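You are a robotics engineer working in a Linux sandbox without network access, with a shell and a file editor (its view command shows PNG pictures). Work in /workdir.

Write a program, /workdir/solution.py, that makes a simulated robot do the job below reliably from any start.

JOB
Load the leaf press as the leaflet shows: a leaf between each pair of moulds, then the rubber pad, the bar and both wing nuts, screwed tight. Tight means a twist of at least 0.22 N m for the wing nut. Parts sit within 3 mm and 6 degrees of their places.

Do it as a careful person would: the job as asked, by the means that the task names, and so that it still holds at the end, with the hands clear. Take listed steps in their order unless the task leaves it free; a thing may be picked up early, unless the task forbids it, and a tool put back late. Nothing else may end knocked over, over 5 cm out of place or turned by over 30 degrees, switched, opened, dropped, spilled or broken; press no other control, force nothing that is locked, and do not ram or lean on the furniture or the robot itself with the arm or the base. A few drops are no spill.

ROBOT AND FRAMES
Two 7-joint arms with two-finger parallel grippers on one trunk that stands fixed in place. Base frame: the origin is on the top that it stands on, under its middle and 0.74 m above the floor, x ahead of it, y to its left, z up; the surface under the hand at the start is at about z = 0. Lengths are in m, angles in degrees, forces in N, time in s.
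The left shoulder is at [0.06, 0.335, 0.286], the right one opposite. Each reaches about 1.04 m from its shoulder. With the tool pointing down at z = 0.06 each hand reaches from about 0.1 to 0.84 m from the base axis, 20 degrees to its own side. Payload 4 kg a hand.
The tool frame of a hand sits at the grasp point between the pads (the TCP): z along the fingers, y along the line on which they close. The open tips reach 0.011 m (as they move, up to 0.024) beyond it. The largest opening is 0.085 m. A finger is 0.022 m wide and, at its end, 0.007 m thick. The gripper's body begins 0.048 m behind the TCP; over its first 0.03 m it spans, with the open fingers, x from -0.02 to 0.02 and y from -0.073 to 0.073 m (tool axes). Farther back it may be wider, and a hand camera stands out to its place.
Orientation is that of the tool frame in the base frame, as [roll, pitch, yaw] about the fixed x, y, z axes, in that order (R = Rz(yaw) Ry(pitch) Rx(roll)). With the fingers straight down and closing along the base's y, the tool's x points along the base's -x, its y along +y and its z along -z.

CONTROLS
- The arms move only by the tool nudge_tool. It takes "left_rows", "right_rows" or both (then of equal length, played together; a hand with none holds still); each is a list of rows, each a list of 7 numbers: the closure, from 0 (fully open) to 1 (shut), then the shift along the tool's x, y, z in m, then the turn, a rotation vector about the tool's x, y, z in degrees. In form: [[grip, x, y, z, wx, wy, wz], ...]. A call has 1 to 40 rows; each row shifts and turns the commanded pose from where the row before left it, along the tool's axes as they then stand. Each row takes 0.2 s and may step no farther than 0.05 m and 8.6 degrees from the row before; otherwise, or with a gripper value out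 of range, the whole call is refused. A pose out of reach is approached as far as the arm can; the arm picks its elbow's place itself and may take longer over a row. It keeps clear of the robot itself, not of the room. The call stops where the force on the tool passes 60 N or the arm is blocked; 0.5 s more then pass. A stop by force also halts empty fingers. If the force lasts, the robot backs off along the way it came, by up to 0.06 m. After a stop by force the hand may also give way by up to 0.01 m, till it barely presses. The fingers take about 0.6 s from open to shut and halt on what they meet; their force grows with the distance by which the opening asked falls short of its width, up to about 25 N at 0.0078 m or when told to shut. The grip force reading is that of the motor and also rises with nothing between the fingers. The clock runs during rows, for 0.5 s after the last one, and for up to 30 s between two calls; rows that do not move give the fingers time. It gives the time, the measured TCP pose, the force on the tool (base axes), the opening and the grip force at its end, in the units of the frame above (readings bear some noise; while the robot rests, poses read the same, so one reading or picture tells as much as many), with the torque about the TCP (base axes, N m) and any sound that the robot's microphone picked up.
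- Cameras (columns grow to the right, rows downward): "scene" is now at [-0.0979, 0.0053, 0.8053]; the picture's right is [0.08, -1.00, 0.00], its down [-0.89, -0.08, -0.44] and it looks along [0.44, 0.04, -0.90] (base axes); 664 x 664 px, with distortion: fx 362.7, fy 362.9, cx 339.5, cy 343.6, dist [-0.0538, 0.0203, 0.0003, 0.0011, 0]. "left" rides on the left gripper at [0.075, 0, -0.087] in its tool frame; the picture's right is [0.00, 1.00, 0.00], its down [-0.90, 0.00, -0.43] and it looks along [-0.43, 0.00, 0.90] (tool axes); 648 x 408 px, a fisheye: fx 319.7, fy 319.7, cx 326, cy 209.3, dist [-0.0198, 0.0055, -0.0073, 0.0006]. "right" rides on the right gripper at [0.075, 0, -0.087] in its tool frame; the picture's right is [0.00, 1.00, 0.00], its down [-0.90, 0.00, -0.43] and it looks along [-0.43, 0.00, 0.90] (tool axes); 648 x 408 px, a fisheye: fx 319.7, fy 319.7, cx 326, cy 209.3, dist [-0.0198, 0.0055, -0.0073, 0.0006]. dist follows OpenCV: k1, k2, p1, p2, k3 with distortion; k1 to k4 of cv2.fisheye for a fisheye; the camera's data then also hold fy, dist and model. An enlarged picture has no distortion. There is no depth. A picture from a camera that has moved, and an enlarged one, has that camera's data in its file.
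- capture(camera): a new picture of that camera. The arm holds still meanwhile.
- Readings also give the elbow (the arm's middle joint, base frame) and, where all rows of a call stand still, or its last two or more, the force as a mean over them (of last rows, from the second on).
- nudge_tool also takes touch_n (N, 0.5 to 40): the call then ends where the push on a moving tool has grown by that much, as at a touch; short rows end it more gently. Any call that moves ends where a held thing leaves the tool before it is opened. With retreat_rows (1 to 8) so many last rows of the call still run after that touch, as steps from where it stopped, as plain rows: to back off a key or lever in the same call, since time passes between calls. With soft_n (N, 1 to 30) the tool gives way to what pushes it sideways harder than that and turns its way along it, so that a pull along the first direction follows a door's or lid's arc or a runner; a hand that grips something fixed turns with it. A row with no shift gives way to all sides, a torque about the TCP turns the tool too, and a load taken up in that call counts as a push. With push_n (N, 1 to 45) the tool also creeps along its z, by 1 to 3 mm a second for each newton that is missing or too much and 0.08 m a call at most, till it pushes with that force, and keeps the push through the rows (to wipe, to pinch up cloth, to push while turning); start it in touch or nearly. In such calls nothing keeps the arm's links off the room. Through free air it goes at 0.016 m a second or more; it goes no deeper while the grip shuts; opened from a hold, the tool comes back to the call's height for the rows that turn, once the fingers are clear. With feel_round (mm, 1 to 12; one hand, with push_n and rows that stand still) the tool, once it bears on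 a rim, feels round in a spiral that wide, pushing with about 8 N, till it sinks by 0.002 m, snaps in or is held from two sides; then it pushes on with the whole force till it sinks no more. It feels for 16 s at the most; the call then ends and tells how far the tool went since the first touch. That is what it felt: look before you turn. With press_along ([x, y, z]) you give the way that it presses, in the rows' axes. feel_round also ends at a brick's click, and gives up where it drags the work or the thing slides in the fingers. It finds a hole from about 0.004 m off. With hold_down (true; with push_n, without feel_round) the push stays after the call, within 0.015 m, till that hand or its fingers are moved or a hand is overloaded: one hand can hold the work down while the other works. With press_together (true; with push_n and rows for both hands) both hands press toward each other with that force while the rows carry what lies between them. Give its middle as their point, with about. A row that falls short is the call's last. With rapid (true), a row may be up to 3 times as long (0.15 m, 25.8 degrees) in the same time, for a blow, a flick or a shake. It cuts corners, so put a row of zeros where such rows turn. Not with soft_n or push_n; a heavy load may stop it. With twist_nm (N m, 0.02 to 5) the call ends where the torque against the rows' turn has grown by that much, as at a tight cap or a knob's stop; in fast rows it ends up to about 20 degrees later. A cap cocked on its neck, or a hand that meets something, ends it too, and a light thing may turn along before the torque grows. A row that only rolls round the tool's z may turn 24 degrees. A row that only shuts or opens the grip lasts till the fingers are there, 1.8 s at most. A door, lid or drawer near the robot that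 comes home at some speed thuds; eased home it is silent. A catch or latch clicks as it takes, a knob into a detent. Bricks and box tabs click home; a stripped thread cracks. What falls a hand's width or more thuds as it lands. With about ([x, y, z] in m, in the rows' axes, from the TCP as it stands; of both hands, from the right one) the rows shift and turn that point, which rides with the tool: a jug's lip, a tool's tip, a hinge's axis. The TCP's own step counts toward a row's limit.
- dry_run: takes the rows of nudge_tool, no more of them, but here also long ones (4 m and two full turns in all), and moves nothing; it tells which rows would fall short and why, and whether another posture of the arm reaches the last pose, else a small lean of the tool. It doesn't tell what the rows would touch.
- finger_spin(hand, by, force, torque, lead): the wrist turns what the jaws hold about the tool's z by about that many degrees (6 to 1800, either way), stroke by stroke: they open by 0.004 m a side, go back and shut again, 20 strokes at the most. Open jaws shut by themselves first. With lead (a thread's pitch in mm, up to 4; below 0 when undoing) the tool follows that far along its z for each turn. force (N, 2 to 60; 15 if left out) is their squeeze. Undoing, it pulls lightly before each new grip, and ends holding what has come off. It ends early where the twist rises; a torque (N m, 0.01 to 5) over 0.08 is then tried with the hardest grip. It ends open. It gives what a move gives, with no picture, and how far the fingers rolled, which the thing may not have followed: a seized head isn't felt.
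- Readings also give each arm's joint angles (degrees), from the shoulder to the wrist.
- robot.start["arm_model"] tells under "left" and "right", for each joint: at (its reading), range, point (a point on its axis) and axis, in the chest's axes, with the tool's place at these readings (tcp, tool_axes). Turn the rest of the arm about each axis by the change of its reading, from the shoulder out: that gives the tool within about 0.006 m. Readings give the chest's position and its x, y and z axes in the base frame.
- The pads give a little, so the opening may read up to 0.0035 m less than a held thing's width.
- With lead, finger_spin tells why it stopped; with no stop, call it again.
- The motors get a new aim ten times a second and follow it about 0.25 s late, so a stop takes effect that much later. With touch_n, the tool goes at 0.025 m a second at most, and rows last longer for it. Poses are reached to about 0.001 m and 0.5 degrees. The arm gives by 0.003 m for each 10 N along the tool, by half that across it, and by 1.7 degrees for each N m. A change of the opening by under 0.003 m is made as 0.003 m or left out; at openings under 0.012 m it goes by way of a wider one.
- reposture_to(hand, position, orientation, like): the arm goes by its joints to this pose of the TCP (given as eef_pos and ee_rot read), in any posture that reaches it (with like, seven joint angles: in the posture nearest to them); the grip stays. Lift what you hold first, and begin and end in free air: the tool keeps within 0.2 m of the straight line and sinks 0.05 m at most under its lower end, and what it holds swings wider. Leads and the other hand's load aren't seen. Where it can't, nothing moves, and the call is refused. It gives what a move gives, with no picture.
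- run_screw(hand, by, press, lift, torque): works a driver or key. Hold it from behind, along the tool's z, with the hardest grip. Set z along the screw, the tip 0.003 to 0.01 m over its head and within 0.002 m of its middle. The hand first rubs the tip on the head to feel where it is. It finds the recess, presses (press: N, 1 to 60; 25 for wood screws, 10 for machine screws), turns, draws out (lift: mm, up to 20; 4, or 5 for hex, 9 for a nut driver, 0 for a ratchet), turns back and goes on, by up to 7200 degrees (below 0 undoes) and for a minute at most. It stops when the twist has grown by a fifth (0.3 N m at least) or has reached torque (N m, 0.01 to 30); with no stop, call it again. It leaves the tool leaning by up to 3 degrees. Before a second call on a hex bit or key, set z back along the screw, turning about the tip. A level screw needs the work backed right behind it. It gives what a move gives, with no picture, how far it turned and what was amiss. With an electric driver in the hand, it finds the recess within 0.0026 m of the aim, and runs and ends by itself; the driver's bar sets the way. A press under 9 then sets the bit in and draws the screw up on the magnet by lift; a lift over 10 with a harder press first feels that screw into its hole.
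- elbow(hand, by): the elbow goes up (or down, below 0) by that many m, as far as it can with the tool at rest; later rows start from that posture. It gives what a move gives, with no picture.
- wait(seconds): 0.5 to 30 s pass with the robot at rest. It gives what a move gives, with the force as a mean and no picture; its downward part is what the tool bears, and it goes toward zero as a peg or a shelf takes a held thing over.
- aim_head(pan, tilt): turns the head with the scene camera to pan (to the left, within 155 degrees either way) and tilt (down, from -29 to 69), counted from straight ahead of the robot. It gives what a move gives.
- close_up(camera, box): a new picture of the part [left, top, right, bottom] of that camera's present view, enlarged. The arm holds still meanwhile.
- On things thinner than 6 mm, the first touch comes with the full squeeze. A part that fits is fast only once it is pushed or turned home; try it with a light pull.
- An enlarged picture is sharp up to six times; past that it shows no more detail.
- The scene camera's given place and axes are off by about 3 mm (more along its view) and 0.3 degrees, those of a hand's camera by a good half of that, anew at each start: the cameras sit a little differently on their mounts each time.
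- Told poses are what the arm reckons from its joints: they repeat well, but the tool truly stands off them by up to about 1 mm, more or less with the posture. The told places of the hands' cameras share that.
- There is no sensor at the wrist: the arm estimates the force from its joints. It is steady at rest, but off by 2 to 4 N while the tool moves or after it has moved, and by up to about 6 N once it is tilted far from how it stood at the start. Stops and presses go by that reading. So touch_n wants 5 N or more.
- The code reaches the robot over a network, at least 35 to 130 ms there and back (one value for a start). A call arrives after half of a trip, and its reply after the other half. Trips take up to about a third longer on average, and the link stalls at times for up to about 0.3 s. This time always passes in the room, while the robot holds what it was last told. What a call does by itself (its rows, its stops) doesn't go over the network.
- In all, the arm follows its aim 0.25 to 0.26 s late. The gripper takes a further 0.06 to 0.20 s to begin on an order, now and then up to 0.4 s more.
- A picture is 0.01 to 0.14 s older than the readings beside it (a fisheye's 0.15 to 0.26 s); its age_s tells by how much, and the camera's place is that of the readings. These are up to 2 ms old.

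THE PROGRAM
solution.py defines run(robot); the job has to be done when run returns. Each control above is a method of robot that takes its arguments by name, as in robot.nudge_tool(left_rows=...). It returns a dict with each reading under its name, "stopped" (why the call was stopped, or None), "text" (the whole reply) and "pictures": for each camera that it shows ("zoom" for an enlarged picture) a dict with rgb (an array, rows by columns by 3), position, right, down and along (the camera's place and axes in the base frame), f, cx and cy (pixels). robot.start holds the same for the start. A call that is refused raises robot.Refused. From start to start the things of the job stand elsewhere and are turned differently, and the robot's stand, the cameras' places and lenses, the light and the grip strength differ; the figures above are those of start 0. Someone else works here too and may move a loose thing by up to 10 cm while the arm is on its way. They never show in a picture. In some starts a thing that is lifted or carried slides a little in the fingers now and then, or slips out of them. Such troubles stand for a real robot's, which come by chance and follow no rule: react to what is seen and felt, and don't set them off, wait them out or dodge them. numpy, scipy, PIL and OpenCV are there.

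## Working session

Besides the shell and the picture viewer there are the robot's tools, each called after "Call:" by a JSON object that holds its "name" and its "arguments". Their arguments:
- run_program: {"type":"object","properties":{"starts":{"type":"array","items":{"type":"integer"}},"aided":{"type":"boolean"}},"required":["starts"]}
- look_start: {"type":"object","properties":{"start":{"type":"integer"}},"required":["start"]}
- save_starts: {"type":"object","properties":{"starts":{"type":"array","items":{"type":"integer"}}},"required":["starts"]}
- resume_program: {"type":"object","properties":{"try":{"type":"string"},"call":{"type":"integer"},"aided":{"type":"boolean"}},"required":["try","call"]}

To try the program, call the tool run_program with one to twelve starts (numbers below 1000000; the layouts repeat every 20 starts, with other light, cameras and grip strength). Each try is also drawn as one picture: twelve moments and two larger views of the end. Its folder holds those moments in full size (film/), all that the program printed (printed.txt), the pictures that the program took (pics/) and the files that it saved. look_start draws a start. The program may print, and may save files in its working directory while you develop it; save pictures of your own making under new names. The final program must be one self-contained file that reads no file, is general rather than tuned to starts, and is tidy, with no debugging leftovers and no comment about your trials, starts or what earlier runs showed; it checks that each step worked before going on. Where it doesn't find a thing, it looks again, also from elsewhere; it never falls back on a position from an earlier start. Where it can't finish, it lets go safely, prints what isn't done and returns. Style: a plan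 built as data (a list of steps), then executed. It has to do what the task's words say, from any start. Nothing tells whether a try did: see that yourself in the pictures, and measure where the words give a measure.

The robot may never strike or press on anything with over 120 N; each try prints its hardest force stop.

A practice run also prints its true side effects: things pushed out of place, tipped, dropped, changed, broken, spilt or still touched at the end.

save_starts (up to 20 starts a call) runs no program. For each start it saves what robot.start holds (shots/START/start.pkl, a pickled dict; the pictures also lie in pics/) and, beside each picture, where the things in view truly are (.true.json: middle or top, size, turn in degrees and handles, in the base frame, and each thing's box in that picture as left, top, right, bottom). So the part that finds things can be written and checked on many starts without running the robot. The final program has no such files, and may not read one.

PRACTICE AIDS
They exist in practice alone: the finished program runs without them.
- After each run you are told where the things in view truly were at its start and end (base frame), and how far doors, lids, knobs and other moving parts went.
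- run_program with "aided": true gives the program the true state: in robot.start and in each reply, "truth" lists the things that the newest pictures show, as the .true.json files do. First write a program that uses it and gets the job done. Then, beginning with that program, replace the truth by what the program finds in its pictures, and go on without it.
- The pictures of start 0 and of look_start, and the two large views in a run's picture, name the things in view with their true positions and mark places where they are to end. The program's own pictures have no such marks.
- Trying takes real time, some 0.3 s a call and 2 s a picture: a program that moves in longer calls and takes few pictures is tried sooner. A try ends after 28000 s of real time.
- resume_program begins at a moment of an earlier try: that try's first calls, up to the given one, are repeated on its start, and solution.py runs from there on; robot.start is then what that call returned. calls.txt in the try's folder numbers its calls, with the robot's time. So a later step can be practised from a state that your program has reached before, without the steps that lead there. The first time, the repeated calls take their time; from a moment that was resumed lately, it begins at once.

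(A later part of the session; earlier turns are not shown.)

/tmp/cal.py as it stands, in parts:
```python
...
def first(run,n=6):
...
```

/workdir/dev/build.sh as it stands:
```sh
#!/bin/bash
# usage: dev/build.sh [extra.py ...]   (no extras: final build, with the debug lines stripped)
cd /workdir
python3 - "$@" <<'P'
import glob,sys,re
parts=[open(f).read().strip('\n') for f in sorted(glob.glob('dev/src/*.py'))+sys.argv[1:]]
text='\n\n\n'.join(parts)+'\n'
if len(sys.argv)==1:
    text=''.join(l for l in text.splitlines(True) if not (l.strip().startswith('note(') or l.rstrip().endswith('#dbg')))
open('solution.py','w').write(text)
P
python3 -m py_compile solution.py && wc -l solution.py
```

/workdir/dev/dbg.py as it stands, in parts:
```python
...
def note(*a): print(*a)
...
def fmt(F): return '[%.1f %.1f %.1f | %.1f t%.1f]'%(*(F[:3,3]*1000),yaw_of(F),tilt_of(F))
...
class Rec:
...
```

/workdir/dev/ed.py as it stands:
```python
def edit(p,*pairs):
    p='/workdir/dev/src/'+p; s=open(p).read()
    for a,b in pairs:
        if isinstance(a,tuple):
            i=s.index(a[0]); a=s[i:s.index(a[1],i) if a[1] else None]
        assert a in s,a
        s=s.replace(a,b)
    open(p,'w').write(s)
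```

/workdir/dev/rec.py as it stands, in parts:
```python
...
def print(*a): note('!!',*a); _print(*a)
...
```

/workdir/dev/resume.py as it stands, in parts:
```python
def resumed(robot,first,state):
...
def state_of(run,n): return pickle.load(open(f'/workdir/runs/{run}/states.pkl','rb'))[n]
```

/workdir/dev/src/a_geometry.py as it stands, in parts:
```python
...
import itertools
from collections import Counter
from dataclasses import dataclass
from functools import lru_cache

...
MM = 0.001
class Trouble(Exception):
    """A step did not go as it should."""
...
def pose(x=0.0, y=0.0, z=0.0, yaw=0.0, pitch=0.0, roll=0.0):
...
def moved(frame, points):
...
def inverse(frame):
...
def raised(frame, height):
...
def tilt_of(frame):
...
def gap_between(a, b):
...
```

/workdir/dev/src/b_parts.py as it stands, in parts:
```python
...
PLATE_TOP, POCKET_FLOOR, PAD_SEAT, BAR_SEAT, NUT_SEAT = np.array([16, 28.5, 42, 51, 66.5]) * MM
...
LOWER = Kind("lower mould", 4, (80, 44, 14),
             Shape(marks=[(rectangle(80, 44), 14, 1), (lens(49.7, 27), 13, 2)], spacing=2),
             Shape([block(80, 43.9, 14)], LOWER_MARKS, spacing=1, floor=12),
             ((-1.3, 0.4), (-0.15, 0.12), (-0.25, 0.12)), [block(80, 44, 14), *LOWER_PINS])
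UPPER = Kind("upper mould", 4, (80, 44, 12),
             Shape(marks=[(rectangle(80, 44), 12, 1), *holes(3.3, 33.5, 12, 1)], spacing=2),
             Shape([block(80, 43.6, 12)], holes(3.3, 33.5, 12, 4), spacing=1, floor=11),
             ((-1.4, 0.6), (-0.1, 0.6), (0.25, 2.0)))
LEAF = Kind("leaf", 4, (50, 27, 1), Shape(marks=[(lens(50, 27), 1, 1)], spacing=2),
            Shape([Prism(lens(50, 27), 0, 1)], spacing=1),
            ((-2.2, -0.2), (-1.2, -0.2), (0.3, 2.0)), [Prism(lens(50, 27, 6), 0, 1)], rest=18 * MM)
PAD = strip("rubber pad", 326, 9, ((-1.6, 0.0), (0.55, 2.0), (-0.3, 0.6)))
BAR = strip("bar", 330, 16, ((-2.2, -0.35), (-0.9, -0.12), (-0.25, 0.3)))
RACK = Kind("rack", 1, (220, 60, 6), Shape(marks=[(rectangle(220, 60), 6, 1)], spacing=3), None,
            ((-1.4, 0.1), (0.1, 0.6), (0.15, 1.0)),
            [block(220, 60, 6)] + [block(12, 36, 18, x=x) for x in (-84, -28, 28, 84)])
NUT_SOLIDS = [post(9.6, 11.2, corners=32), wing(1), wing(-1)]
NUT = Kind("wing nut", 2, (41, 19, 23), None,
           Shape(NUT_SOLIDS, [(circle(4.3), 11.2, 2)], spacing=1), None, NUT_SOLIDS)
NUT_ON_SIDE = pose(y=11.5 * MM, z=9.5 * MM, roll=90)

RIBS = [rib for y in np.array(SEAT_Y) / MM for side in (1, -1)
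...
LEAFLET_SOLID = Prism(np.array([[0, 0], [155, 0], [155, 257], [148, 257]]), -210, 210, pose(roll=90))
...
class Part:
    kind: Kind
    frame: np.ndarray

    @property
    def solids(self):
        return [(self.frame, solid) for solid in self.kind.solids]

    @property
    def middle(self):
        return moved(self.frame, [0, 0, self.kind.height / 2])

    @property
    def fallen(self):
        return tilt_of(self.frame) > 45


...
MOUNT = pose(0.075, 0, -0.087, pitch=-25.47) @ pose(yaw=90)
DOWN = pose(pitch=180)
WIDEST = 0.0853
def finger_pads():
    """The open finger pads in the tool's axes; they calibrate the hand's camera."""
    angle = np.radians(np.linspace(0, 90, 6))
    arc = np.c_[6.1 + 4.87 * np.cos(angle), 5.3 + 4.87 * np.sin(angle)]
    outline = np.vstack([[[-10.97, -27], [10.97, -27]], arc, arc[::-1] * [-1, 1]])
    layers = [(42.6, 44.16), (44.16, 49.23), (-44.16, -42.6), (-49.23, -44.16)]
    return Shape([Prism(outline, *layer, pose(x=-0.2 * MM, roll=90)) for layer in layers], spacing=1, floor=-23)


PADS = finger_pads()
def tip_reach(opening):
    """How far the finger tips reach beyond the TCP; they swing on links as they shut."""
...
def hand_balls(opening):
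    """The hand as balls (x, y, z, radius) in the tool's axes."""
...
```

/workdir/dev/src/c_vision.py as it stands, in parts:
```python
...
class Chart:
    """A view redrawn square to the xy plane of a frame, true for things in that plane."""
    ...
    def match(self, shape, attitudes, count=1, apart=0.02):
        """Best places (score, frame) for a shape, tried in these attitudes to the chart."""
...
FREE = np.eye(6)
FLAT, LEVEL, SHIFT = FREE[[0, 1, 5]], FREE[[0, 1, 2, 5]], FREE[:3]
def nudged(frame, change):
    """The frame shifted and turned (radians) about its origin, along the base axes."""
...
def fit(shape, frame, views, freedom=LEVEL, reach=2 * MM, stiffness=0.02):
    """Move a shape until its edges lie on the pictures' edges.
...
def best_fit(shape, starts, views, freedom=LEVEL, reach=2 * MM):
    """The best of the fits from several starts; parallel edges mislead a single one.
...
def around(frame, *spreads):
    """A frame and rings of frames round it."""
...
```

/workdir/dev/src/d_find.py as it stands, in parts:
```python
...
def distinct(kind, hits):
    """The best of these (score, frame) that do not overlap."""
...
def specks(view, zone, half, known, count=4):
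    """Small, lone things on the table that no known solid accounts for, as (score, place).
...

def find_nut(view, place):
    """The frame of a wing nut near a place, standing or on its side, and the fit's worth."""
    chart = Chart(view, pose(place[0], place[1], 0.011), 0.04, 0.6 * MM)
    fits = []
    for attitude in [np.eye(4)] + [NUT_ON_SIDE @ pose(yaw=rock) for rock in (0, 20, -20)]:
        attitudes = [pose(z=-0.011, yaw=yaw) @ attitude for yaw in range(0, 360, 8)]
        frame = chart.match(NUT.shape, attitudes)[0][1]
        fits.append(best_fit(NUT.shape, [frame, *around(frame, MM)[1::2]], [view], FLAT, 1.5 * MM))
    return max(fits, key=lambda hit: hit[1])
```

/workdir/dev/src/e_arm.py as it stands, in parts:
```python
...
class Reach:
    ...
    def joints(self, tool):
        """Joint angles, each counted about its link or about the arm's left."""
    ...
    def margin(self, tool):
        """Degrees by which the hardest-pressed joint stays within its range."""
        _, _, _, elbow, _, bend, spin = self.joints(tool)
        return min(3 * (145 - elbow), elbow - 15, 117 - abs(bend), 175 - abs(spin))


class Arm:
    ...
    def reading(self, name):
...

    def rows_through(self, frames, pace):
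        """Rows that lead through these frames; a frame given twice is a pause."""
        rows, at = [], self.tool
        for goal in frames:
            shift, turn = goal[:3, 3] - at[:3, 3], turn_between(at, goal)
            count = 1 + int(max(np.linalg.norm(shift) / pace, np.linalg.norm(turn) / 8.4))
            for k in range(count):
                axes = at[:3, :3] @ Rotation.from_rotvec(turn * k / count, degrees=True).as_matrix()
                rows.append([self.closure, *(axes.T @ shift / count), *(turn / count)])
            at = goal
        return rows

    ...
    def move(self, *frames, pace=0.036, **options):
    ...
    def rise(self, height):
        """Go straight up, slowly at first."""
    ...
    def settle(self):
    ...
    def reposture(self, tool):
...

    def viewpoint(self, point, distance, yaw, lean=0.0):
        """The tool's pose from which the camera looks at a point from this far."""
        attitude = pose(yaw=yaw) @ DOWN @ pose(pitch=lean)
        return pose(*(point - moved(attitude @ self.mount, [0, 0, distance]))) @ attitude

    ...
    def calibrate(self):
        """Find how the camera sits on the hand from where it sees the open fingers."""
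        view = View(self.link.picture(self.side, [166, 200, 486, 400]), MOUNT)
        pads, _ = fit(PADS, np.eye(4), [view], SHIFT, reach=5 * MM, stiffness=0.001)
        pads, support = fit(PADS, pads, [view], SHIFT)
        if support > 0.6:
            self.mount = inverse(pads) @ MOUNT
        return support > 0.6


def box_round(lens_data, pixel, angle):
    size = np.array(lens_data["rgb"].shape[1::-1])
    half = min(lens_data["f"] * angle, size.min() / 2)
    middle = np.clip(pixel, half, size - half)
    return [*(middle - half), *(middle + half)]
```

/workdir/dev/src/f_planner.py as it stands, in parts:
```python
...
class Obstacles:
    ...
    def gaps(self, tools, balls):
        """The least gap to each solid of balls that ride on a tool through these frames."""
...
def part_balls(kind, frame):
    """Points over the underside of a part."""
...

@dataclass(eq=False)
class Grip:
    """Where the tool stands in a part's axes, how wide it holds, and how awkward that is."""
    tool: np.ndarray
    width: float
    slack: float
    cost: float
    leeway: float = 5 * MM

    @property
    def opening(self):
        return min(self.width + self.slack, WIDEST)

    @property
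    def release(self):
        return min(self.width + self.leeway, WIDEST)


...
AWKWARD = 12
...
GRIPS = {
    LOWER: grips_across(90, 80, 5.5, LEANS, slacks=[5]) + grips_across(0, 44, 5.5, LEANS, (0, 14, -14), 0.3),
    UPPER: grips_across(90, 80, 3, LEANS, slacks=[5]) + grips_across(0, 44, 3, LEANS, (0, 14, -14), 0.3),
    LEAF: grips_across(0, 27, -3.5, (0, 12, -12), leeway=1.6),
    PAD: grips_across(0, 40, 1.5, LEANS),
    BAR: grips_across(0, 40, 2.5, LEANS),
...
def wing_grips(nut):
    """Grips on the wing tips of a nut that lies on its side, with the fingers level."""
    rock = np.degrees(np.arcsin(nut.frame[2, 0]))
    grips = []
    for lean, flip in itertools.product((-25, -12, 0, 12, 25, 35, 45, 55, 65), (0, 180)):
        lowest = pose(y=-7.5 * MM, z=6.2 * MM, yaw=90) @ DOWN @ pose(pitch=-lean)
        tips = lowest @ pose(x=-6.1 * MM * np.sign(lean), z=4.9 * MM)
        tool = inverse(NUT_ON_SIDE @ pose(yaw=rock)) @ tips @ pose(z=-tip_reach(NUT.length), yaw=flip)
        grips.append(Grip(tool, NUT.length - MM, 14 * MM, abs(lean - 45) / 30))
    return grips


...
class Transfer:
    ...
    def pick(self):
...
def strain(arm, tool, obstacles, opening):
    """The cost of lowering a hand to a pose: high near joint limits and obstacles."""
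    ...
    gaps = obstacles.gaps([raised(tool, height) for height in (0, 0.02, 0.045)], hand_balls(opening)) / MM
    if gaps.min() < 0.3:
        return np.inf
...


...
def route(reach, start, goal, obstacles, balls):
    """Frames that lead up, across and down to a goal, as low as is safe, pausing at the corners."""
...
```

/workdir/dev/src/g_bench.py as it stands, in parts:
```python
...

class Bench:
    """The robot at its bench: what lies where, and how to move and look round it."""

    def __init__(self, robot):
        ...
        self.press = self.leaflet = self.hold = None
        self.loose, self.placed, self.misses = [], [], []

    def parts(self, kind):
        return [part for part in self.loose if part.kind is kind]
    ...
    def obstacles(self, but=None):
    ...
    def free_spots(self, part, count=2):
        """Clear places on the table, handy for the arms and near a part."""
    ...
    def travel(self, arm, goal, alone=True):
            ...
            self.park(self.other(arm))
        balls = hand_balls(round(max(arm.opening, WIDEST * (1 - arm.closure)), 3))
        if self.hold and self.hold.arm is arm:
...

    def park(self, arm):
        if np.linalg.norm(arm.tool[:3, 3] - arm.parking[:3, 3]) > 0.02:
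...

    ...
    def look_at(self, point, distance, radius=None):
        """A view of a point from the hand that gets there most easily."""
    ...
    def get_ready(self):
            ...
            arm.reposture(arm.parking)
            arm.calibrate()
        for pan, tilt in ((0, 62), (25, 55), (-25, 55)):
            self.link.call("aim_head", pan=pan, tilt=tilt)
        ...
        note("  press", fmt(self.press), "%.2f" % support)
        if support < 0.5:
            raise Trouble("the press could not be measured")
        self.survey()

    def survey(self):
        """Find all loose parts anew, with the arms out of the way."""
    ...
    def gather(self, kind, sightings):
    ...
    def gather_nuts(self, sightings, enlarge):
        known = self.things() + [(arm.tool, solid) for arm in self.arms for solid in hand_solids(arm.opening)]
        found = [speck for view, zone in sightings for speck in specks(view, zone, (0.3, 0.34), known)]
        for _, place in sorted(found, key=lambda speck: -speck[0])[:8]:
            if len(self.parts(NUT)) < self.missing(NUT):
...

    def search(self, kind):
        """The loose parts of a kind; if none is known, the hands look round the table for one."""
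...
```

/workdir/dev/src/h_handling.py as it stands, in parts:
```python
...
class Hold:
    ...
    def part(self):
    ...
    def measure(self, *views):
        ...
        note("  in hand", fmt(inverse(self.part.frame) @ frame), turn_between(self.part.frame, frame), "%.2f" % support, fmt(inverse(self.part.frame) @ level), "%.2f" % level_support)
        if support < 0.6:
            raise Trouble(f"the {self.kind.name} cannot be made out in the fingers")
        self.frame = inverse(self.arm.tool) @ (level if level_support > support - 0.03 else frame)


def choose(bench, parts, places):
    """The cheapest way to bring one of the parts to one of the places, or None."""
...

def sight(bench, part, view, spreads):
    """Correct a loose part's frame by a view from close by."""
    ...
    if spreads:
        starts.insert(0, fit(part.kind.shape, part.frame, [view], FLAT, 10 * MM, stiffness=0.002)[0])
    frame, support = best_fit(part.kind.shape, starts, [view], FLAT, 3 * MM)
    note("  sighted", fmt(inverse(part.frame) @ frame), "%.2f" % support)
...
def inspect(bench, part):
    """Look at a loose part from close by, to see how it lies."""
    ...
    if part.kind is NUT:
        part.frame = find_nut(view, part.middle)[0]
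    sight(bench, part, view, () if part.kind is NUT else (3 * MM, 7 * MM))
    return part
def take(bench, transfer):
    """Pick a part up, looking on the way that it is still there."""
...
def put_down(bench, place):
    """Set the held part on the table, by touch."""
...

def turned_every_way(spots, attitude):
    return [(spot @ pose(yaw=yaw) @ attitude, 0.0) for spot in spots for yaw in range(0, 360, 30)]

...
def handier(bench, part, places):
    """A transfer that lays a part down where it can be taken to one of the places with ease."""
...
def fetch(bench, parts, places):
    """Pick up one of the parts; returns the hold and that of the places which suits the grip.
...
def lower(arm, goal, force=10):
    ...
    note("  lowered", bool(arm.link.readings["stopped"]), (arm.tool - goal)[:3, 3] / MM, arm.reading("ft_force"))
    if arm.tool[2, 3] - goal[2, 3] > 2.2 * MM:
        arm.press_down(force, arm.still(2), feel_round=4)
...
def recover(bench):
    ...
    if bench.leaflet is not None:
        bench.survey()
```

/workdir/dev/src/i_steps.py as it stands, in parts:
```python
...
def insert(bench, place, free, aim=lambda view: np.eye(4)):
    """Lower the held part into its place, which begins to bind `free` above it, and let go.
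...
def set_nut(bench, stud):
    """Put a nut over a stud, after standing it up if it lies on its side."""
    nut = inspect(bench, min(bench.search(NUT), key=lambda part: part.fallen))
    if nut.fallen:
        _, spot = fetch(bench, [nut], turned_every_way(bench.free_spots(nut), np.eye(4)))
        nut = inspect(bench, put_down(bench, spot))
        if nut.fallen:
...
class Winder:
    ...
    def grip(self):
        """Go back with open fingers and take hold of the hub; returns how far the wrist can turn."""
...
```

View /workdir/pics/m.png

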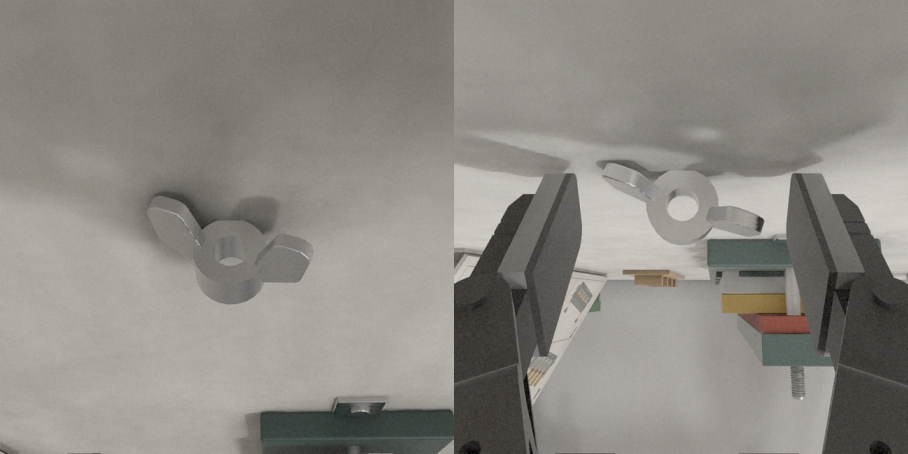

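```bash
cd /workdir && cp -r dev/src /tmp/src_021 && python3 - <<'E'
exec(open('dev/ed.py').read())
edit('b_parts.py',
("NUT_ON_SIDE = pose(y=11.5 * MM, z=9.5 * MM, roll=90)\n",
'''

def nut_resting(roll, rock=0.0):
    """A nut's frame when it is tipped over its wings' line and rocked about its axis."""
    attitude = pose(roll=roll) @ pose(yaw=rock)
    corners = moved(attitude, np.vstack([solid.starts for solid in NUT_SOLIDS]))
    return pose(*-moved(attitude, [0, 0, NUT.height / 2])[:2], -corners[:, 2].min()) @ attitude


NUT_RESTS = [nut_resting(*rest) for rest in ((0, 0), (90, 0), (90, 20), (90, -20), (122, 0))]
'''),
("pose(x=-0.2 * MM, roll=90)","pose(x=-0.2 * MM, z=0.3 * MM, roll=90)"),
("    kind: Kind\n    frame: np.ndarray\n\n    @property\n    def solids","    kind: Kind\n    frame: np.ndarray\n    astray: bool = False\n\n    @property\n    def solids"),
('''    @property
    def fallen(self):''','''    @property
    def floor(self):
        """The height of what it lies on."""
        return min(moved(self.frame, solid.starts)[:, 2].min() for solid in self.kind.solids)

    @property
    def fallen(self):'''))
edit('d_find.py',
(("def find_nut(",None),'''def find_nut(view, place, floor=0.0):
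    """The frame of a wing nut near a place, however it lies, and the fit's worth."""
    chart = Chart(view, pose(place[0], place[1], floor + 0.011), 0.04, 0.6 * MM)
    fits = []
    for rest in NUT_RESTS:
        frame = chart.match(NUT.shape, [pose(z=-0.011, yaw=yaw) @ rest for yaw in range(0, 360, 8)])[0][1]
        fits.append(best_fit(NUT.shape, [frame, *around(frame, MM)[1::2]], [view], FLAT, 1.5 * MM))
    return max(fits, key=lambda hit: hit[1])


def find_strays(kind, view, zone, floors):
    """Parts of a kind that lie near these heights in a zone, level or not, as (support, frame)."""
    tilts = [pose(**{axis: angle}) for axis in ("pitch", "roll") for angle in (14, -14, 28, -28)]
    rests = NUT_RESTS if kind is NUT else [np.eye(4), *tilts]
    attitudes = [pose(yaw=yaw) @ rest @ pose(z=-kind.height) for rest in rests
                 for yaw in range(0, 360 if kind is NUT else 180, 10)]
    hits = []
    for floor in floors:
        chart = Chart(view, raised(zone, floor + kind.height), (0.11, 0.13), kind.length / 40)
        hits += chart.match(kind.face or kind.shape, attitudes, 6, kind.width / 2)
    fits = []
    for _, frame in sorted(hits, key=lambda hit: -hit[0])[:24]:
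        frame, _ = fit(kind.shape, frame, [view], FREE, kind.length / 16)
        fits.append(fit(kind.shape, frame, [view], FREE, 1.5 * MM)[::-1])
    return distinct(kind, [hit for hit in fits if hit[0] > 0.6])
'''))
edit('e_arm.py',
('''        _, _, _, elbow, _, bend, spin = self.joints(tool)
        return min(3 * (145 - elbow), elbow - 15,''','''        bearing, _, _, elbow, _, bend, spin = self.joints(tool)
        return min(3 * (95 - abs(bearing)), 3 * (145 - elbow), elbow - 15,'''),
('''    def rows_through(self''','''    @property
    def contorted(self):
        """Whether the elbow or the wrist has swung over to where the joints soon run out."""
        return max(abs(self.reading("joint angles")[k]) for k in (2, 4)) > 95

    def rows_through(self'''),
('''    def viewpoint(self''','''    def unwind(self):
        """Go well up and back to the usual posture."""
        for _ in range(6):
            if self.tool[2, 3] < 0.25:
                self.rise(0.28 - self.tool[2, 3])
        if self.tool[2, 3] < 0.17:
            raise Trouble(f"the {self.side} arm cannot get free")
        self.reposture(self.parking)

    def viewpoint(self'''),
(("        pads, _ = fit(PADS","def box_round"),'''        shifts = itertools.product((0, -3, 3), (0, -2, 2, -4, 4), (0, -4, 4))
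        starts = [pose(*shift) for shift in np.array(sorted(shifts, key=np.linalg.norm)) * MM]
        pads, support = fit(PADS, best_fit(PADS, starts, [view], SHIFT)[0], [view], SHIFT, stiffness=0.001)
        note("  calibrated", pads[:3, 3] / MM, "%.2f" % support)
        self.mount = inverse(pads) @ MOUNT
        return support > 0.75


'''))
edit('f_planner.py',
(('    """Grips on the wing tips',"@dataclass(eq=False)\nclass Transfer"),'''    """Grips on the wing tips of a nut that has fallen over, with the fingers level."""
    ends = moved(nut.frame, np.array([[20, 0, 19], [-20, 0, 19]]) * MM)
    under = pose(*ends.mean(0)[:2], max(ends[:, 2].min() - 3.3 * MM, nut.floor + 0.8 * MM),
                 yaw=np.degrees(np.arctan2(-nut.frame[1, 2], -nut.frame[0, 2])))
    grips = []
    for lean, flip in itertools.product((-25, -12, 0, 12, 25, 35, 45, 55, 65), (0, 180)):
        tips = under @ DOWN @ pose(pitch=-lean) @ pose(x=-6.1 * MM * np.sign(lean), z=4.9 * MM)
        tips = nudged(tips, np.r_[0, 0, 0, 0, 0, 0])
        tool = inverse(nut.frame) @ tips @ pose(z=-tip_reach(NUT.length), yaw=flip)
        grips.append(Grip(tool, NUT.length - MM, 14 * MM, abs(lean - 40) / 30))
    return grips


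'''))
E
python3 - <<'E'
exec(open('/workdir/dev/dbg.py').read())
for rest in NUT_RESTS:
    p=Part(NUT,rest)
    for g in wing_grips(p)[::2] if p.fallen else []:
        T=p.frame@g.tool; b=moved(T,hand_balls(0.041)[:,:3])
        # rounded pad corner
        a=np.radians(np.linspace(0,90,10)); tip=tip_reach(0.041)
        pad=np.array([[s*(6.1+4.87*np.cos(t))*MM,0,tip-4.87*MM+4.87*MM*np.sin(t)] for t in a for s in (1,-1)])
        w=moved(inverse(T),moved(p.frame,np.array([[20,0,19],[-20,0,19]])*MM))/MM
        print('%.0f'%tilt_of(rest),'lean %.0f'%tilt_of(T@DOWN),'pad low %.1f balls low %.1f'%(moved(T,pad)[:,2].min()/MM,b[:,2].min()/MM),'wing in tool x',w[:,0],'behind tip',tip/MM-w[:,2])
E
```

```text
90 lean 25 pad low 1.4 balls low 0.6 wing in tool x [-4.71 -4.71] behind tip [7.89 7.89]
90 lean 12 pad low 1.4 balls low 0.9 wing in tool x [-5.41 -5.41] behind tip [8.13 8.13]
90 lean 0 pad low 1.4 balls low 1.4 wing in tool x [-0.  0.] behind tip [8.2 8.2]
90 lean 12 pad low 1.4 balls low 0.9 wing in tool x [5.41 5.41] behind tip [8.13 8.13]
90 lean 25 pad low 1.4 balls low 0.6 wing in tool x [4.71 4.71] behind tip [7.89 7.89]
90 lean 35 pad low 1.4 balls low 0.6 wing in tool x [4.21 4.21] behind tip [7.6 7.6]
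90 lean 45 pad low 1.4 balls low 0.8 wing in tool x [3.77 3.77] behind tip [7.23 7.23]
90 lean 55 pad low 1.4 balls low 1.1 wing in tool x [3.4 3.4] behind tip [6.79 6.79]
90 lean 65 pad low 1.4 balls low -9.1 wing in tool x [3.11 3.11] behind tip [6.29 6.29]
90 lean 25 pad low -4.1 balls low -4.9 wing in tool x [ 0.51 -5.28] behind tip [19.07  6.67]
90 lean 12 pad low -4.1 balls low -4.6 wing in tool x [-2.85 -5.69] behind tip [20.19  6.81]
90 lean 0 pad low -4.1 balls low -4.1 wing in tool x [-0.  0.] behind tip [20.53  6.85]
90 lean 12 pad low -4.1 balls low -4.6 wing in tool x [2.85 5.69] behind tip [20.19  6.81]
90 lean 25 pad low -4.1 balls low -4.9 wing in tool x [-0.51  5.28] behind tip [19.07  6.67]
90 lean 35 pad low -4.1 balls low -4.9 wing in tool x [-2.87  4.98] behind tip [17.7  6.5]
90 lean 45 pad low -4.1 balls low -4.7 wing in tool x [-4.95  4.72] behind tip [15.95  6.28]
90 lean 55 pad low -4.1 balls low -4.4 wing in tool x [-6.7  4.5] behind tip [13.87  6.02]
90 lean 65 pad low -4.1 balls low -14.6 wing in tool x [-8.07  4.33] behind tip [11.51  5.72]
90 lean 25 pad low -4.1 balls low -4.9 wing in tool x [-5.28  0.51] behind tip [ 6.67 19.07]
90 lean 12 pad low -4.1 balls low -4.6 wing in tool x [-5.69 -2.85] behind tip [ 6.81 20.19]
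90 lean 0 pad low -4.1 balls low -4.1 wing in tool x [-0.  0.] behind tip [ 6.85 20.53]
90 lean 12 pad low -4.1 balls low -4.6 wing in tool x [5.69 2.85] behind tip [ 6.81 20.19]
90 lean 25 pad low -4.1 balls low -4.9 wing in tool x [ 5.28 -0.51] behind tip [ 6.67 19.07]
90 lean 35 pad low -4.1 balls low -4.9 wing in tool x [ 4.98 -2.87] behind tip [ 6.5 17.7]
90 lean 45 pad low -4.1 balls low -4.7 wing in tool x [ 4.72 -4.95] behind tip [ 6.28 15.95]
90 lean 55 pad low -4.1 balls low -4.4 wing in tool x [ 4.5 -6.7] behind tip [ 6.02 13.87]
90 lean 65 pad low -4.1 balls low -14.6 wing in tool x [ 4.33 -8.07] behind tip [ 5.72 11.51]
122 lean 25 pad low -4.1 balls low -4.9 wing in tool x [-4.74 -4.74] behind tip [7.81 7.81]
122 lean 12 pad low -4.1 balls low -4.6 wing in tool x [-5.43 -5.43] behind tip [8.04 8.04]
122 lean 0 pad low -4.1 balls low -4.1 wing in tool x [-0.  0.] behind tip [8.11 8.11]
122 lean 12 pad low -4.1 balls low -4.6 wing in tool x [5.43 5.43] behind tip [8.04 8.04]
122 lean 25 pad low -4.1 balls low -4.9 wing in tool x [4.74 4.74] behind tip [7.81 7.81]
122 lean 35 pad low -4.1 balls low -4.9 wing in tool x [4.26 4.26] behind tip [7.53 7.53]
122 lean 45 pad low -4.1 balls low -4.7 wing in tool x [3.83 3.83] behind tip [7.17 7.17]
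122 lean 55 pad low -4.1 balls low -4.4 wing in tool x [3.47 3.47] behind tip [6.74 6.74]
122 lean 65 pad low -4.1 balls low -14.6 wing in tool x [3.19 3.19] behind tip [6.26 6.26]
```

```bash
cd /workdir && python3 - <<'E'
exec(open('dev/ed.py').read())
edit('f_planner.py',
(('    ends = moved(nut.frame',"    grips = []\n    for lean, flip"),'''    between_tips = moved(nut.frame, [0, 0, 19 * MM])
    corner = pose(*between_tips[:2], nut.floor + 5.7 * MM,
                  yaw=np.degrees(np.arctan2(-nut.frame[1, 2], -nut.frame[0, 2])))
'''),
("tips = under @ DOWN","tips = corner @ DOWN"),
("        tips = nudged(tips, np.r_[0, 0, 0, 0, 0, 0])\n",""),
("    if gaps.min() < 0.3:","    if gaps.min() < -0.3:" if 0 else "    if gaps.min() < 0.3:"))
edit('g_bench.py',
("        self.loose, self.placed, self.misses = [], [], []\n","        self.loose, self.placed, self.misses = [], [], []\n        self.unsure = False\n"),
(("        balls = hand_balls(round(max","    def park"),'''        if not self.follow_route(arm, goal) or arm.contorted:
            note("  unwinding", arm.reading("joint angles"))
            arm.unwind()
            if not self.follow_route(arm, goal):
                raise Trouble(f"the {arm.side} hand fell short")

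    def follow_route(self, arm, goal):
        """Tells whether the hand got to its goal."""
        balls = hand_balls(round(max(arm.opening, WIDEST * (1 - arm.closure)), 3))
        if self.hold and self.hold.arm is arm:
            balls = np.vstack([balls, part_balls(self.hold.kind, self.hold.frame)])
        if arm.move(*route(arm.reach, arm.tool, goal, self.obstacles(), balls)):
            note("  stopped:", self.link.readings["stopped"])
            raise Trouble(f"the {arm.side} hand was stopped on its way")
        arm.settle()
        return np.linalg.norm(arm.tool[:3, 3] - goal[:3, 3]) < 0.01

'''),
('''            arm.calibrate()
''','''            if not arm.calibrate():
                arm.reposture(arm.parking @ pose(yaw=40))
                if not arm.calibrate():
                    raise Trouble(f"the {arm.side} camera does not make out the fingers")
'''),
('''        found = [speck for view, zone in sightings for speck in specks(view, zone, (0.3, 0.34), known)]
''','''        found = [(score, place) for view, zone in sightings for score, place in specks(view, zone, (0.3, 0.34), known)
                 if place[0] > NEAREST]
'''),
(("    def search(self",None),'''    def comb_press(self, kind):
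        """Look over the press for a part that has fallen on it or has not gone into its place."""
        floors = np.unique([PLATE_TOP / 2, PLATE_TOP, PLATE_TOP + 7 * MM]
                           + [round(part.frame[2, 3] + part.kind.height, 2) for part in self.placed])
        for zone in (self.press @ pose(y=y) for y in (0.1, -0.1)):
            view = self.look_at(raised(zone, floors.mean())[:3, 3], 0.24, 0.14)
            for support, frame in find_strays(kind, view, zone, floors):
                stray = Part(kind, frame, astray=True)
                known = [part for part in self.placed + self.loose if part.kind is kind
                         and (part.astray or part in self.placed)]
                note("  comb", fmt(frame), "%.2f" % support)
                if stray.middle[2] > kind.height / 2 + 4 * MM and all(
                        np.linalg.norm(stray.middle - part.middle) > 8 * MM for part in known):
                    self.loose = [stray] + [part for part in self.loose if gap_between(part.frame, frame) > 0.04]

    def search(self, kind):
        """The loose parts of a kind to choose from; one that lies on the press goes first.

        If none is known, the hands look round the table for one.
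        """
        if self.unsure and kind.length < 0.1:
            self.comb_press(kind)
        self.unsure = False
        lookouts = [pose(x, side * y) for y in (0.2, 0.42, 0.0) for x in (0.22, 0.44) for side in (1, -1)][:-1]
        for zone in lookouts:
            if self.parts(kind):
                break
            with suppress(Trouble):
                view = self.look_at(zone[:3, 3], 0.34)
                view.hidden_by.append((self.leaflet, LEAFLET_SOLID))
                if kind is NUT:
                    self.gather_nuts([(view, zone)], lambda point, radius: self.look_at(point, 0.2, radius))
                else:
                    self.gather(kind, [(view, zone)])
        if not self.parts(kind):
            raise Trouble(f"no {kind.name} is to be found")
        return [part for part in self.parts(kind) if part.astray] or self.parts(kind)
'''),
("class Bench:","NEAREST = 0.14  # closer to the robot than this, the cameras see mostly the robot itself\n\n\nclass Bench:"))
edit('a_geometry.py',("from collections import Counter\n","from collections import Counter\nfrom contextlib import suppress\n"))
edit('h_handling.py',
("        if support < 0.6:\n            raise Trouble(f\"the {self.kind.name} cannot","        if support < 0.5:\n            raise Trouble(f\"the {self.kind.name} cannot"),
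("        starts.insert(0, fit(part.kind.shape, part.frame, [view], FLAT, 10 * MM, stiffness=0.002)[0])\n",
 "        starts[:0] = [fit(part.kind.shape, part.frame, [view], FLAT, reach * MM, 0.002)[0] for reach in (10, 20)]\n"),
("(3 * MM, 7 * MM)","SPREADS"),
("def sight(bench","SPREADS = (3 * MM, 7 * MM, 13 * MM)\n\n\ndef sight(bench"),
("find_nut(view, part.middle)[0]","find_nut(view, part.middle, part.floor if part.astray else 0.0)[0]"),
("    if arm.tool[2, 3] - goal[2, 3] > 2.2 * MM:","    if arm.tool[2, 3] - goal[2, 3] > 1.6 * MM:"),
("def turned_every_way(spots, attitude):\n    return [(spot @ pose(yaw=yaw) @ attitude, 0.0)","def turned_every_way(spots, attitude, cost=0.0):\n    return [(spot @ pose(yaw=yaw) @ attitude, cost)"),
("        bench.survey()","        bench.survey()\n        bench.unsure = True"))
edit('i_steps.py',
("        _, spot = fetch(bench, [nut], turned_every_way(bench.free_spots(nut), np.eye(4)))\n",
'''        spots = bench.free_spots(nut)
        _, spot = fetch(bench, [nut], [place for tilt in (0, 15, 28)
                                       for place in turned_every_way(spots, nut_resting(tilt), tilt / 20)])
'''),
("Put a nut over a stud, after standing it up if it lies on its side.","Put a nut over a stud. A fallen one is first set down nearly upright, and so rights itself."))
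E
cat > /tmp/b2.py <<'E'
exec(open('/workdir/dev/dbg.py').read())
from types import SimpleNamespace
R=Rec('021_start34'); S=pickle.load(open('/workdir/runs/021_start34/states.pkl','rb')); print(list(S)); st=S[505 if 505 in S else max(k for k in S if k<=506)]
KINDS={k.name:k for k in (LOWER,UPPER,LEAF,PAD,BAR,RACK,NUT)}
b=Bench(SimpleNamespace(start=R.start)); _,b.press,b.leaflet,loose,placed=st[:5]
b.placed=[Part(KINDS[n],f) for n,f in placed]; base=[Part(KINDS[n],f) for n,f in loose if n!='wing nut']
rng=np.random.default_rng(1)
for ri,rest in enumerate(NUT_RESTS[1:]):
  for k in range(8):
    nut=Part(NUT,pose(rng.uniform(.25,.56),rng.uniform(-.45,-.28),0,rng.uniform(-180,180))@rest); b.loose=base+[nut]
    t0=time.time(); spots=b.free_spots(nut); places=[p for tilt in (0,15,28) for p in turned_every_way(spots,nut_resting(tilt),tilt/20)]
    t=choose(b,[nut],places)
    s='none' if not t else '%s cost %.1f lean %.0f -> %.0f tilt %.0f bend %.0f %.0f'%(t.arm.side,t.cost,tilt_of(t.pick@DOWN),tilt_of(t.place@t.grip.tool@DOWN),tilt_of(t.place),t.arm.reach.joints(t.pick)[5],t.arm.reach.joints(t.place@t.grip.tool)[5])
    if not t or t.cost>AWKWARD:
        h=handier(b,nut,places); s+=' handier %s'%(h and '%.1f'%h.cost)
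    print(ri,fmt(nut.frame),s,'%.1fs'%(time.time()-t0))
E
python3 /tmp/b2.py
```

```text
[25, 48, 69, 114, 137, 163, 193, 214, 239, 265, 289, 309, 328, 370, 408, 435, 506, 594, 665, 735, 773, 804]
0 [417.7 -295.5 9.6 | -128.1 t90.0] right cost 3.4 lean 12 -> 50 tilt 28 bend 11 56 1.2s
0 [549.4 -386.8 9.6 | -27.6 t90.0] right cost 2.0 lean 45 -> 45 tilt 0 bend 52 50 0.6s
0 [503.1 -369.5 9.6 | 17.9 t90.0] right cost 2.1 lean 45 -> 45 tilt 0 bend 79 52 0.6s
0 [255.8 -310.7 9.6 | 13.7 t90.0] right cost 2.9 lean 45 -> 17 tilt 28 bend 47 24 0.2s
0 [363.1 -312.2 9.6 | -70.8 t90.0] right cost 7.1 lean 0 -> 75 tilt 15 bend 11 102 0.6s
0 [397.2 -417.8 9.6 | -34.9 t90.0] right cost 2.7 lean 45 -> 17 tilt 28 bend 47 24 0.7s
0 [301.6 -405.4 9.6 | 90.1 t90.0] right cost 2.8 lean 45 -> 17 tilt 28 bend 72 22 0.4s
0 [335.5 -378.9 9.6 | 173.1 t90.0] right cost 2.9 lean 45 -> 17 tilt 28 bend 50 22 0.5s
1 [545.2 -315.7 9.6 | 14.8 t90.0] right cost 1.7 lean 45 -> 45 tilt 0 bend 77 59 0.7s
1 [333.7 -434.0 9.6 | 169.2 t90.0] right cost 2.5 lean 45 -> 31 tilt 15 bend 48 43 0.6s
1 [401.9 -422.1 9.6 | 44.5 t90.0] right cost 2.8 lean 45 -> 31 tilt 15 bend 85 46 0.5s
1 [485.1 -355.8 9.6 | 150.2 t90.0] right cost 2.3 lean 45 -> 45 tilt 0 bend 79 62 0.7s
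1 [265.2 -349.0 9.6 | -14.6 t90.0] right cost 3.0 lean 45 -> 31 tilt 15 bend 41 48 0.3s
1 [260.1 -347.9 9.6 | 126.9 t90.0] right cost 2.7 lean 45 -> 31 tilt 15 bend 60 48 0.4s
1 [424.1 -411.9 9.6 | 122.4 t90.0] right cost 2.7 lean 45 -> 31 tilt 15 bend 82 48 0.6s
1 [396.4 -363.4 9.6 | 91.1 t90.0] right cost 3.1 lean 35 -> 30 tilt 28 bend 73 40 0.4s
2 [285.4 -306.0 9.6 | 66.0 t90.0] right cost 2.7 lean 45 -> 31 tilt 15 bend 66 48 0.3s
2 [483.1 -421.1 9.6 | 108.9 t90.0] right cost 3.4 lean 35 -> 41 tilt 15 bend 83 60 0.7s
2 [300.2 -443.2 9.6 | 127.9 t90.0] right cost 2.5 lean 45 -> 31 tilt 15 bend 61 49 0.4s
2 [519.0 -289.7 9.6 | -10.1 t90.0] right cost 2.2 lean 45 -> 45 tilt 0 bend 55 48 0.6s
2 [325.8 -441.8 9.6 | 52.5 t90.0] right cost 2.7 lean 45 -> 31 tilt 15 bend 78 49 0.4s
2 [484.4 -305.7 9.6 | -78.5 t90.0] right cost 4.1 lean 25 -> 51 tilt 15 bend -22 54 1.0s
2 [305.9 -345.2 9.6 | 109.8 t90.0] right cost 2.7 lean 45 -> 21 tilt 28 bend 70 35 0.4s
2 [550.0 -413.0 9.6 | -6.4 t90.0] right cost 1.6 lean 45 -> 45 tilt 0 bend 70 45 0.5s
3 [522.2 -369.9 14.1 | 32.2 t122.0] right cost 3.6 lean 45 -> 49 tilt 28 bend 91 56 1.2s
3 [252.8 -344.0 14.1 | 150.9 t122.0] right cost 5.1 lean 45 -> 62 tilt 15 bend 52 86 0.3s
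3 [498.1 -294.3 14.1 | 57.7 t122.0] right cost 5.0 lean 35 -> 72 tilt 15 bend 82 103 1.1s
3 [335.6 -321.7 14.1 | -103.8 t122.0] left cost 66.8 lean 25 -> 69 tilt 28 bend 48 -63 handier 9.1 12.3s
3 [499.0 -443.8 14.1 | 117.2 t122.0] right cost 5.1 lean 35 -> 59 tilt 28 bend 82 80 1.0s
3 [309.9 -382.3 14.1 | -66.0 t122.0] none handier 9.3 11.7s
3 [470.2 -411.9 14.1 | -37.3 t122.0] right cost 4.5 lean 45 -> 62 tilt 15 bend 47 80 1.3s
3 [256.4 -396.8 14.1 | -28.4 t122.0] right cost 5.3 lean 45 -> 62 tilt 15 bend 41 91 0.3s
```

```bash
cd /workdir && cat > dev/x11.py <<'E'
def lay_down(bench,nut,rest,yaws):
    keep=GRIPS[NUT]; GRIPS[NUT]=[g for g in wing_grips(Part(NUT,raised(NUT_RESTS[1],0.001)))]
    try: t=choose(bench,[nut],[(pose(x,y,0.0015,yaw)@rest,0) for x,y in ((0.45,-0.36),(0.4,-0.33)) for yaw in yaws])
    finally: GRIPS[NUT]=keep
    take(bench,t); return inspect(bench,put_down(bench,t.place))
def run(robot):
    bench=resumed(robot,'021_start34',state_of('021_start34',506))
    bench.loose=[p for p in bench.loose if p.kind is not NUT]+[Part(NUT,pose(0.3933,-0.2985,0.0095,-2.9,0,90))]
    nut=bench.loose[-1]
    for k,(rest,yaws) in enumerate([(None,0),(nut_resting(100,12),(30,60)),(nut_resting(100,-12),(120,150)),(nut_resting(112),(0,30)),(nut_resting(95,-15),(-30,-60)),(nut_resting(112),(120,150)),(nut_resting(90,15),(180,150))]):
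        try:
            nut=inspect(bench,nut)
            if not nut.fallen: nut=lay_down(bench,nut,rest,yaws)
            note('LYING',fmt(nut.frame),'rock %.0f'%np.degrees(np.arcsin(nut.frame[2,0])))
            spots=bench.free_spots(nut)
            _,spot=fetch(bench,[nut],[place for tilt in ((0,15,28),(28,))[k%2] for place in turned_every_way(spots,nut_resting(tilt),tilt/20)])
            note('held',bench.hold.arm.opening,'tilt',tilt_of(spot))
            nut=inspect(bench,put_down(bench,spot)); note('NOW',fmt(nut.frame))
        except Trouble as e:
            note('TROUBLE',e); recover(bench); bench.unsure=False; nut=bench.search(NUT)[0]
E
dev/build.sh dev/resume.py dev/x11.py dev/rec.py
```

```text
1851 solution.py
```

Call:
{"name": "resume_program", "arguments": {"try": "021_start34", "call": 535}}

```text
start 34: the program ran to its end; ended at 1194 s after 213 calls; force stops 0; side effects: none; picture: runs/022_start34/film.png
truly, at the start (base frame, m): lower mould middle [0.197, 0.241, 0.011], turned -113.0 degrees; leaf blank middle [0.463, 0.419, 0.019], turned -88.0 degrees; upper mould middle [0.244, -0.223, 0.006], turned -79.0 degrees; lower mould middle [0.231, 0.362, 0.011], turned 16.0 degrees; leaf blank middle [0.465, 0.363, 0.019], turned -88.0 degrees; upper mould middle [0.205, -0.313, 0.006], turned 73.0 degrees; lower mould middle [0.31, 0.262, 0.011], turned -108.0 degrees; leaf blank middle [0.467, 0.307, 0.019], turned -88.0 degrees; upper mould middle [0.345, -0.217, 0.006], turned -98.0 degrees; lower mould middle [0.333, 0.347, 0.011], turned 113.0 degrees; leaf blank middle [0.469, 0.251, 0.019], turned -88.0 degrees; upper mould middle [0.392, -0.307, 0.006], turned -116.0 degrees; rubber pad middle [0.228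, 0.026, 0.005], turned -96.0 degrees; press bar middle [0.462, -0.016, 0.008], turned -81.0 degrees; wing nut middle [0.521, -0.223, 0.012], turned -52.0 degrees; wing nut middle [0.508, -0.295, 0.01], turned -73.0 degrees
truly, at the end (base frame, m): lower mould middle [0.338, -0.008, 0.027], turned -90.0 degrees; upper mould middle [0.339, 0.057, 0.036], turned -90.0 degrees; lower mould middle [0.339, -0.075, 0.027], turned 90.0 degrees; upper mould middle [0.339, -0.008, 0.036], turned 90.0 degrees; lower mould middle [0.338, 0.057, 0.027], turned 90.0 degrees; upper mould middle [0.339, -0.075, 0.036], turned -90.0 degrees; lower mould middle [0.338, 0.124, 0.027], turned 90.0 degrees; upper mould middle [0.338, 0.124, 0.036], turned -90.0 degrees; rubber pad middle [0.337, 0.025, 0.047], turned -90.0 degrees; press bar middle [0.338, 0.024, 0.059], turned 90.0 degrees; wing nut middle [0.338, 0.172, 0.08], turned -97.0 degrees; wing nut middle [0.392, -0.259, 0.012], turned 46.0 degrees; leaf rest middle [0.466, 0.335, 0.009], turned -88.0 degrees; leaflet middle [0.642, 0.126, 0.133], turned -88.0 degrees; green stock box middle [0.648, 0.474, 0.029], turned -88.0 degrees
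```

```bash
cd /workdir && grep -v "speck\|rack\|sighted" runs/022_start34/log.txt | cut -c1-150
```

```text
  5 LYING [393.4 -298.7 9.6 | -3.0 t90.0] rock -20
  5   right grip 40 lean 45 cost 2.4 [393.4 -298.7 9.6 | -3.0 t90.0]
 13   opening 0.0281 0.2
 13 TROUBLE the wing nut is not held as it should be
 31   wing nut [390.5 -282.1 9.6 | -53.5 t90.0]
 34 LYING [391.6 -282.4 9.6 | -53.1 t90.0] rock 20
 34   right grip 40 lean 0 cost 5.1 [391.6 -282.4 9.6 | -53.1 t90.0]
 43   opening 0.0283 0.1
 43 TROUBLE the wing nut is not held as it should be
 59   wing nut [393.5 -284.2 9.6 | -12.6 t90.0]
 62 LYING [394.4 -284.2 9.6 | -12.2 t90.0] rock 20
 62   right grip 40 lean 45 cost 2.4 [394.4 -284.2 9.6 | -12.2 t90.0]
 71   opening 0.0283 0.0
 71 TROUBLE the wing nut is not held as it should be
 89   wing nut [404.1 -280.5 9.6 | 19.8 t90.0]
 92 LYING [405.3 -280.6 9.6 | 19.5 t90.0] rock -20
 92   right grip 40 lean 45 cost 2.7 [405.3 -280.6 9.6 | 19.5 t90.0]
102   opening 0.0283 0.0
102 TROUBLE the wing nut is not held as it should be
120   wing nut [390.0 -278.5 9.6 | 0.1 t90.0]
123 LYING [390.7 -278.5 9.6 | 0.3 t90.0] rock 20
123   right grip 40 lean 45 cost 2.4 [390.7 -278.5 9.6 | 0.3 t90.0]
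133   opening 0.0283 0.0
133 TROUBLE the wing nut is not held as it should be
151   wing nut [398.6 -269.7 9.6 | 38.8 t90.0]
154 LYING [399.5 -269.8 9.6 | 39.0 t90.0] rock -20
154   right grip 40 lean 45 cost 2.7 [399.5 -269.8 9.6 | 39.0 t90.0]
163   opening 0.0283 0.0
163 TROUBLE the wing nut is not held as it should be
181   wing nut [384.2 -262.1 9.6 | 2.6 t90.0]
184 LYING [384.9 -262.3 9.6 | 2.7 t90.0] rock 20
184   right grip 40 lean 45 cost 2.4 [384.9 -262.3 9.6 | 2.7 t90.0]
195   opening 0.0288 1.1
195 TROUBLE the wing nut is not held as it should be
213   wing nut [391.6 -259.1 0.0 | -134.3 t0.0]
```

```bash
cd /workdir && python3 - <<'E'
exec(open('/workdir/dev/dbg.py').read())
f=open('/workdir/runs/022_start34/rec.pkl','rb'); C=[]
try:
    while True: C.append(pickle.load(f))
except EOFError: pass
def low(T,o):
    tip=tip_reach(o); a=np.radians(np.linspace(0,90,10))
    pad=np.array([[s*(6.1+4.87*np.cos(t))*MM,0,tip-4.87*MM+4.87*MM*np.sin(t)] for t in a for s in (1,-1)])
    return moved(T,pad)[:,2].min()/MM, moved(T,[[s*0.011,0,tip] for s in (1,-1)])[:,2].min()/MM
for n in (13,43,71,102,133,163,195):
    for i in (n-3,n-2,n):
        o=C[i][2]; T=tool(o,'right'); print(i,'lean %.0f'%tilt_of(T@DOWN),'o %.1f'%(o['right_opening']*1e3),'round %.1f box %.1f'%low(T,o['right_opening']),o['right_ft_force'],(o['stopped'] or '')[:40],end=' | ')
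    print()
E
```

```text
10 lean 45 o 54.0 round 2.1 box 0.1 [0.2, 0.0, -0.3]  | 11 lean 45 o 54.0 round 2.4 box 0.4 [0.3, 0.0, -0.2]  | 13 lean 45 o 28.1 round 1.6 box -0.5 [1.8, -2.1, 5.8]  | 
40 lean 1 o 54.0 round 2.8 box 2.7 [-0.3, -0.7, -0.6]  | 41 lean 1 o 54.0 round 2.7 box 2.6 [-0.1, -0.3, -0.6]  | 43 lean 0 o 28.3 round -0.5 box -0.5 [0.8, -1.3, 1.0]  | 
68 lean 45 o 54.4 round 2.3 box 0.2 [1.4, -1.2, -1.0]  | 69 lean 45 o 54.4 round 2.6 box 0.5 [1.2, -1.1, -1.1]  | 71 lean 45 o 28.3 round 1.5 box -0.5 [2.8, -1.8, 4.1]  | 
99 lean 45 o 54.4 round 2.0 box -0.0 [0.4, -1.6, 0.9]  | 100 lean 45 o 54.4 round 2.3 box 0.3 [0.5, -1.5, 0.9]  | 102 lean 45 o 28.3 round 1.6 box -0.4 [-0.1, -0.8, 4.4]  | 
130 lean 45 o 54.4 round 2.8 box 0.7 [2.7, -1.7, -0.2]  | 131 lean 45 o 54.4 round 2.9 box 0.8 [2.7, -1.8, -0.2]  | 133 lean 45 o 28.3 round 1.7 box -0.4 [2.3, -1.6, 4.6]  | 
160 lean 45 o 54.4 round 2.4 box 0.3 [1.2, 0.0, 1.3]  | 161 lean 45 o 54.4 round 2.6 box 0.5 [1.3, 0.0, 1.3]  | 163 lean 45 o 28.3 round 1.8 box -0.2 [1.3, 0.6, 5.4]  | 
192 lean 46 o 54.4 round 1.8 box -0.2 [0.6, 1.2, 0.0]  | 193 lean 45 o 54.4 round 1.8 box -0.2 [0.5, 1.1, -0.6]  | 195 lean 46 o 28.8 round 1.7 box -0.4 [0.3, -0.9, 6.2]  | 
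```

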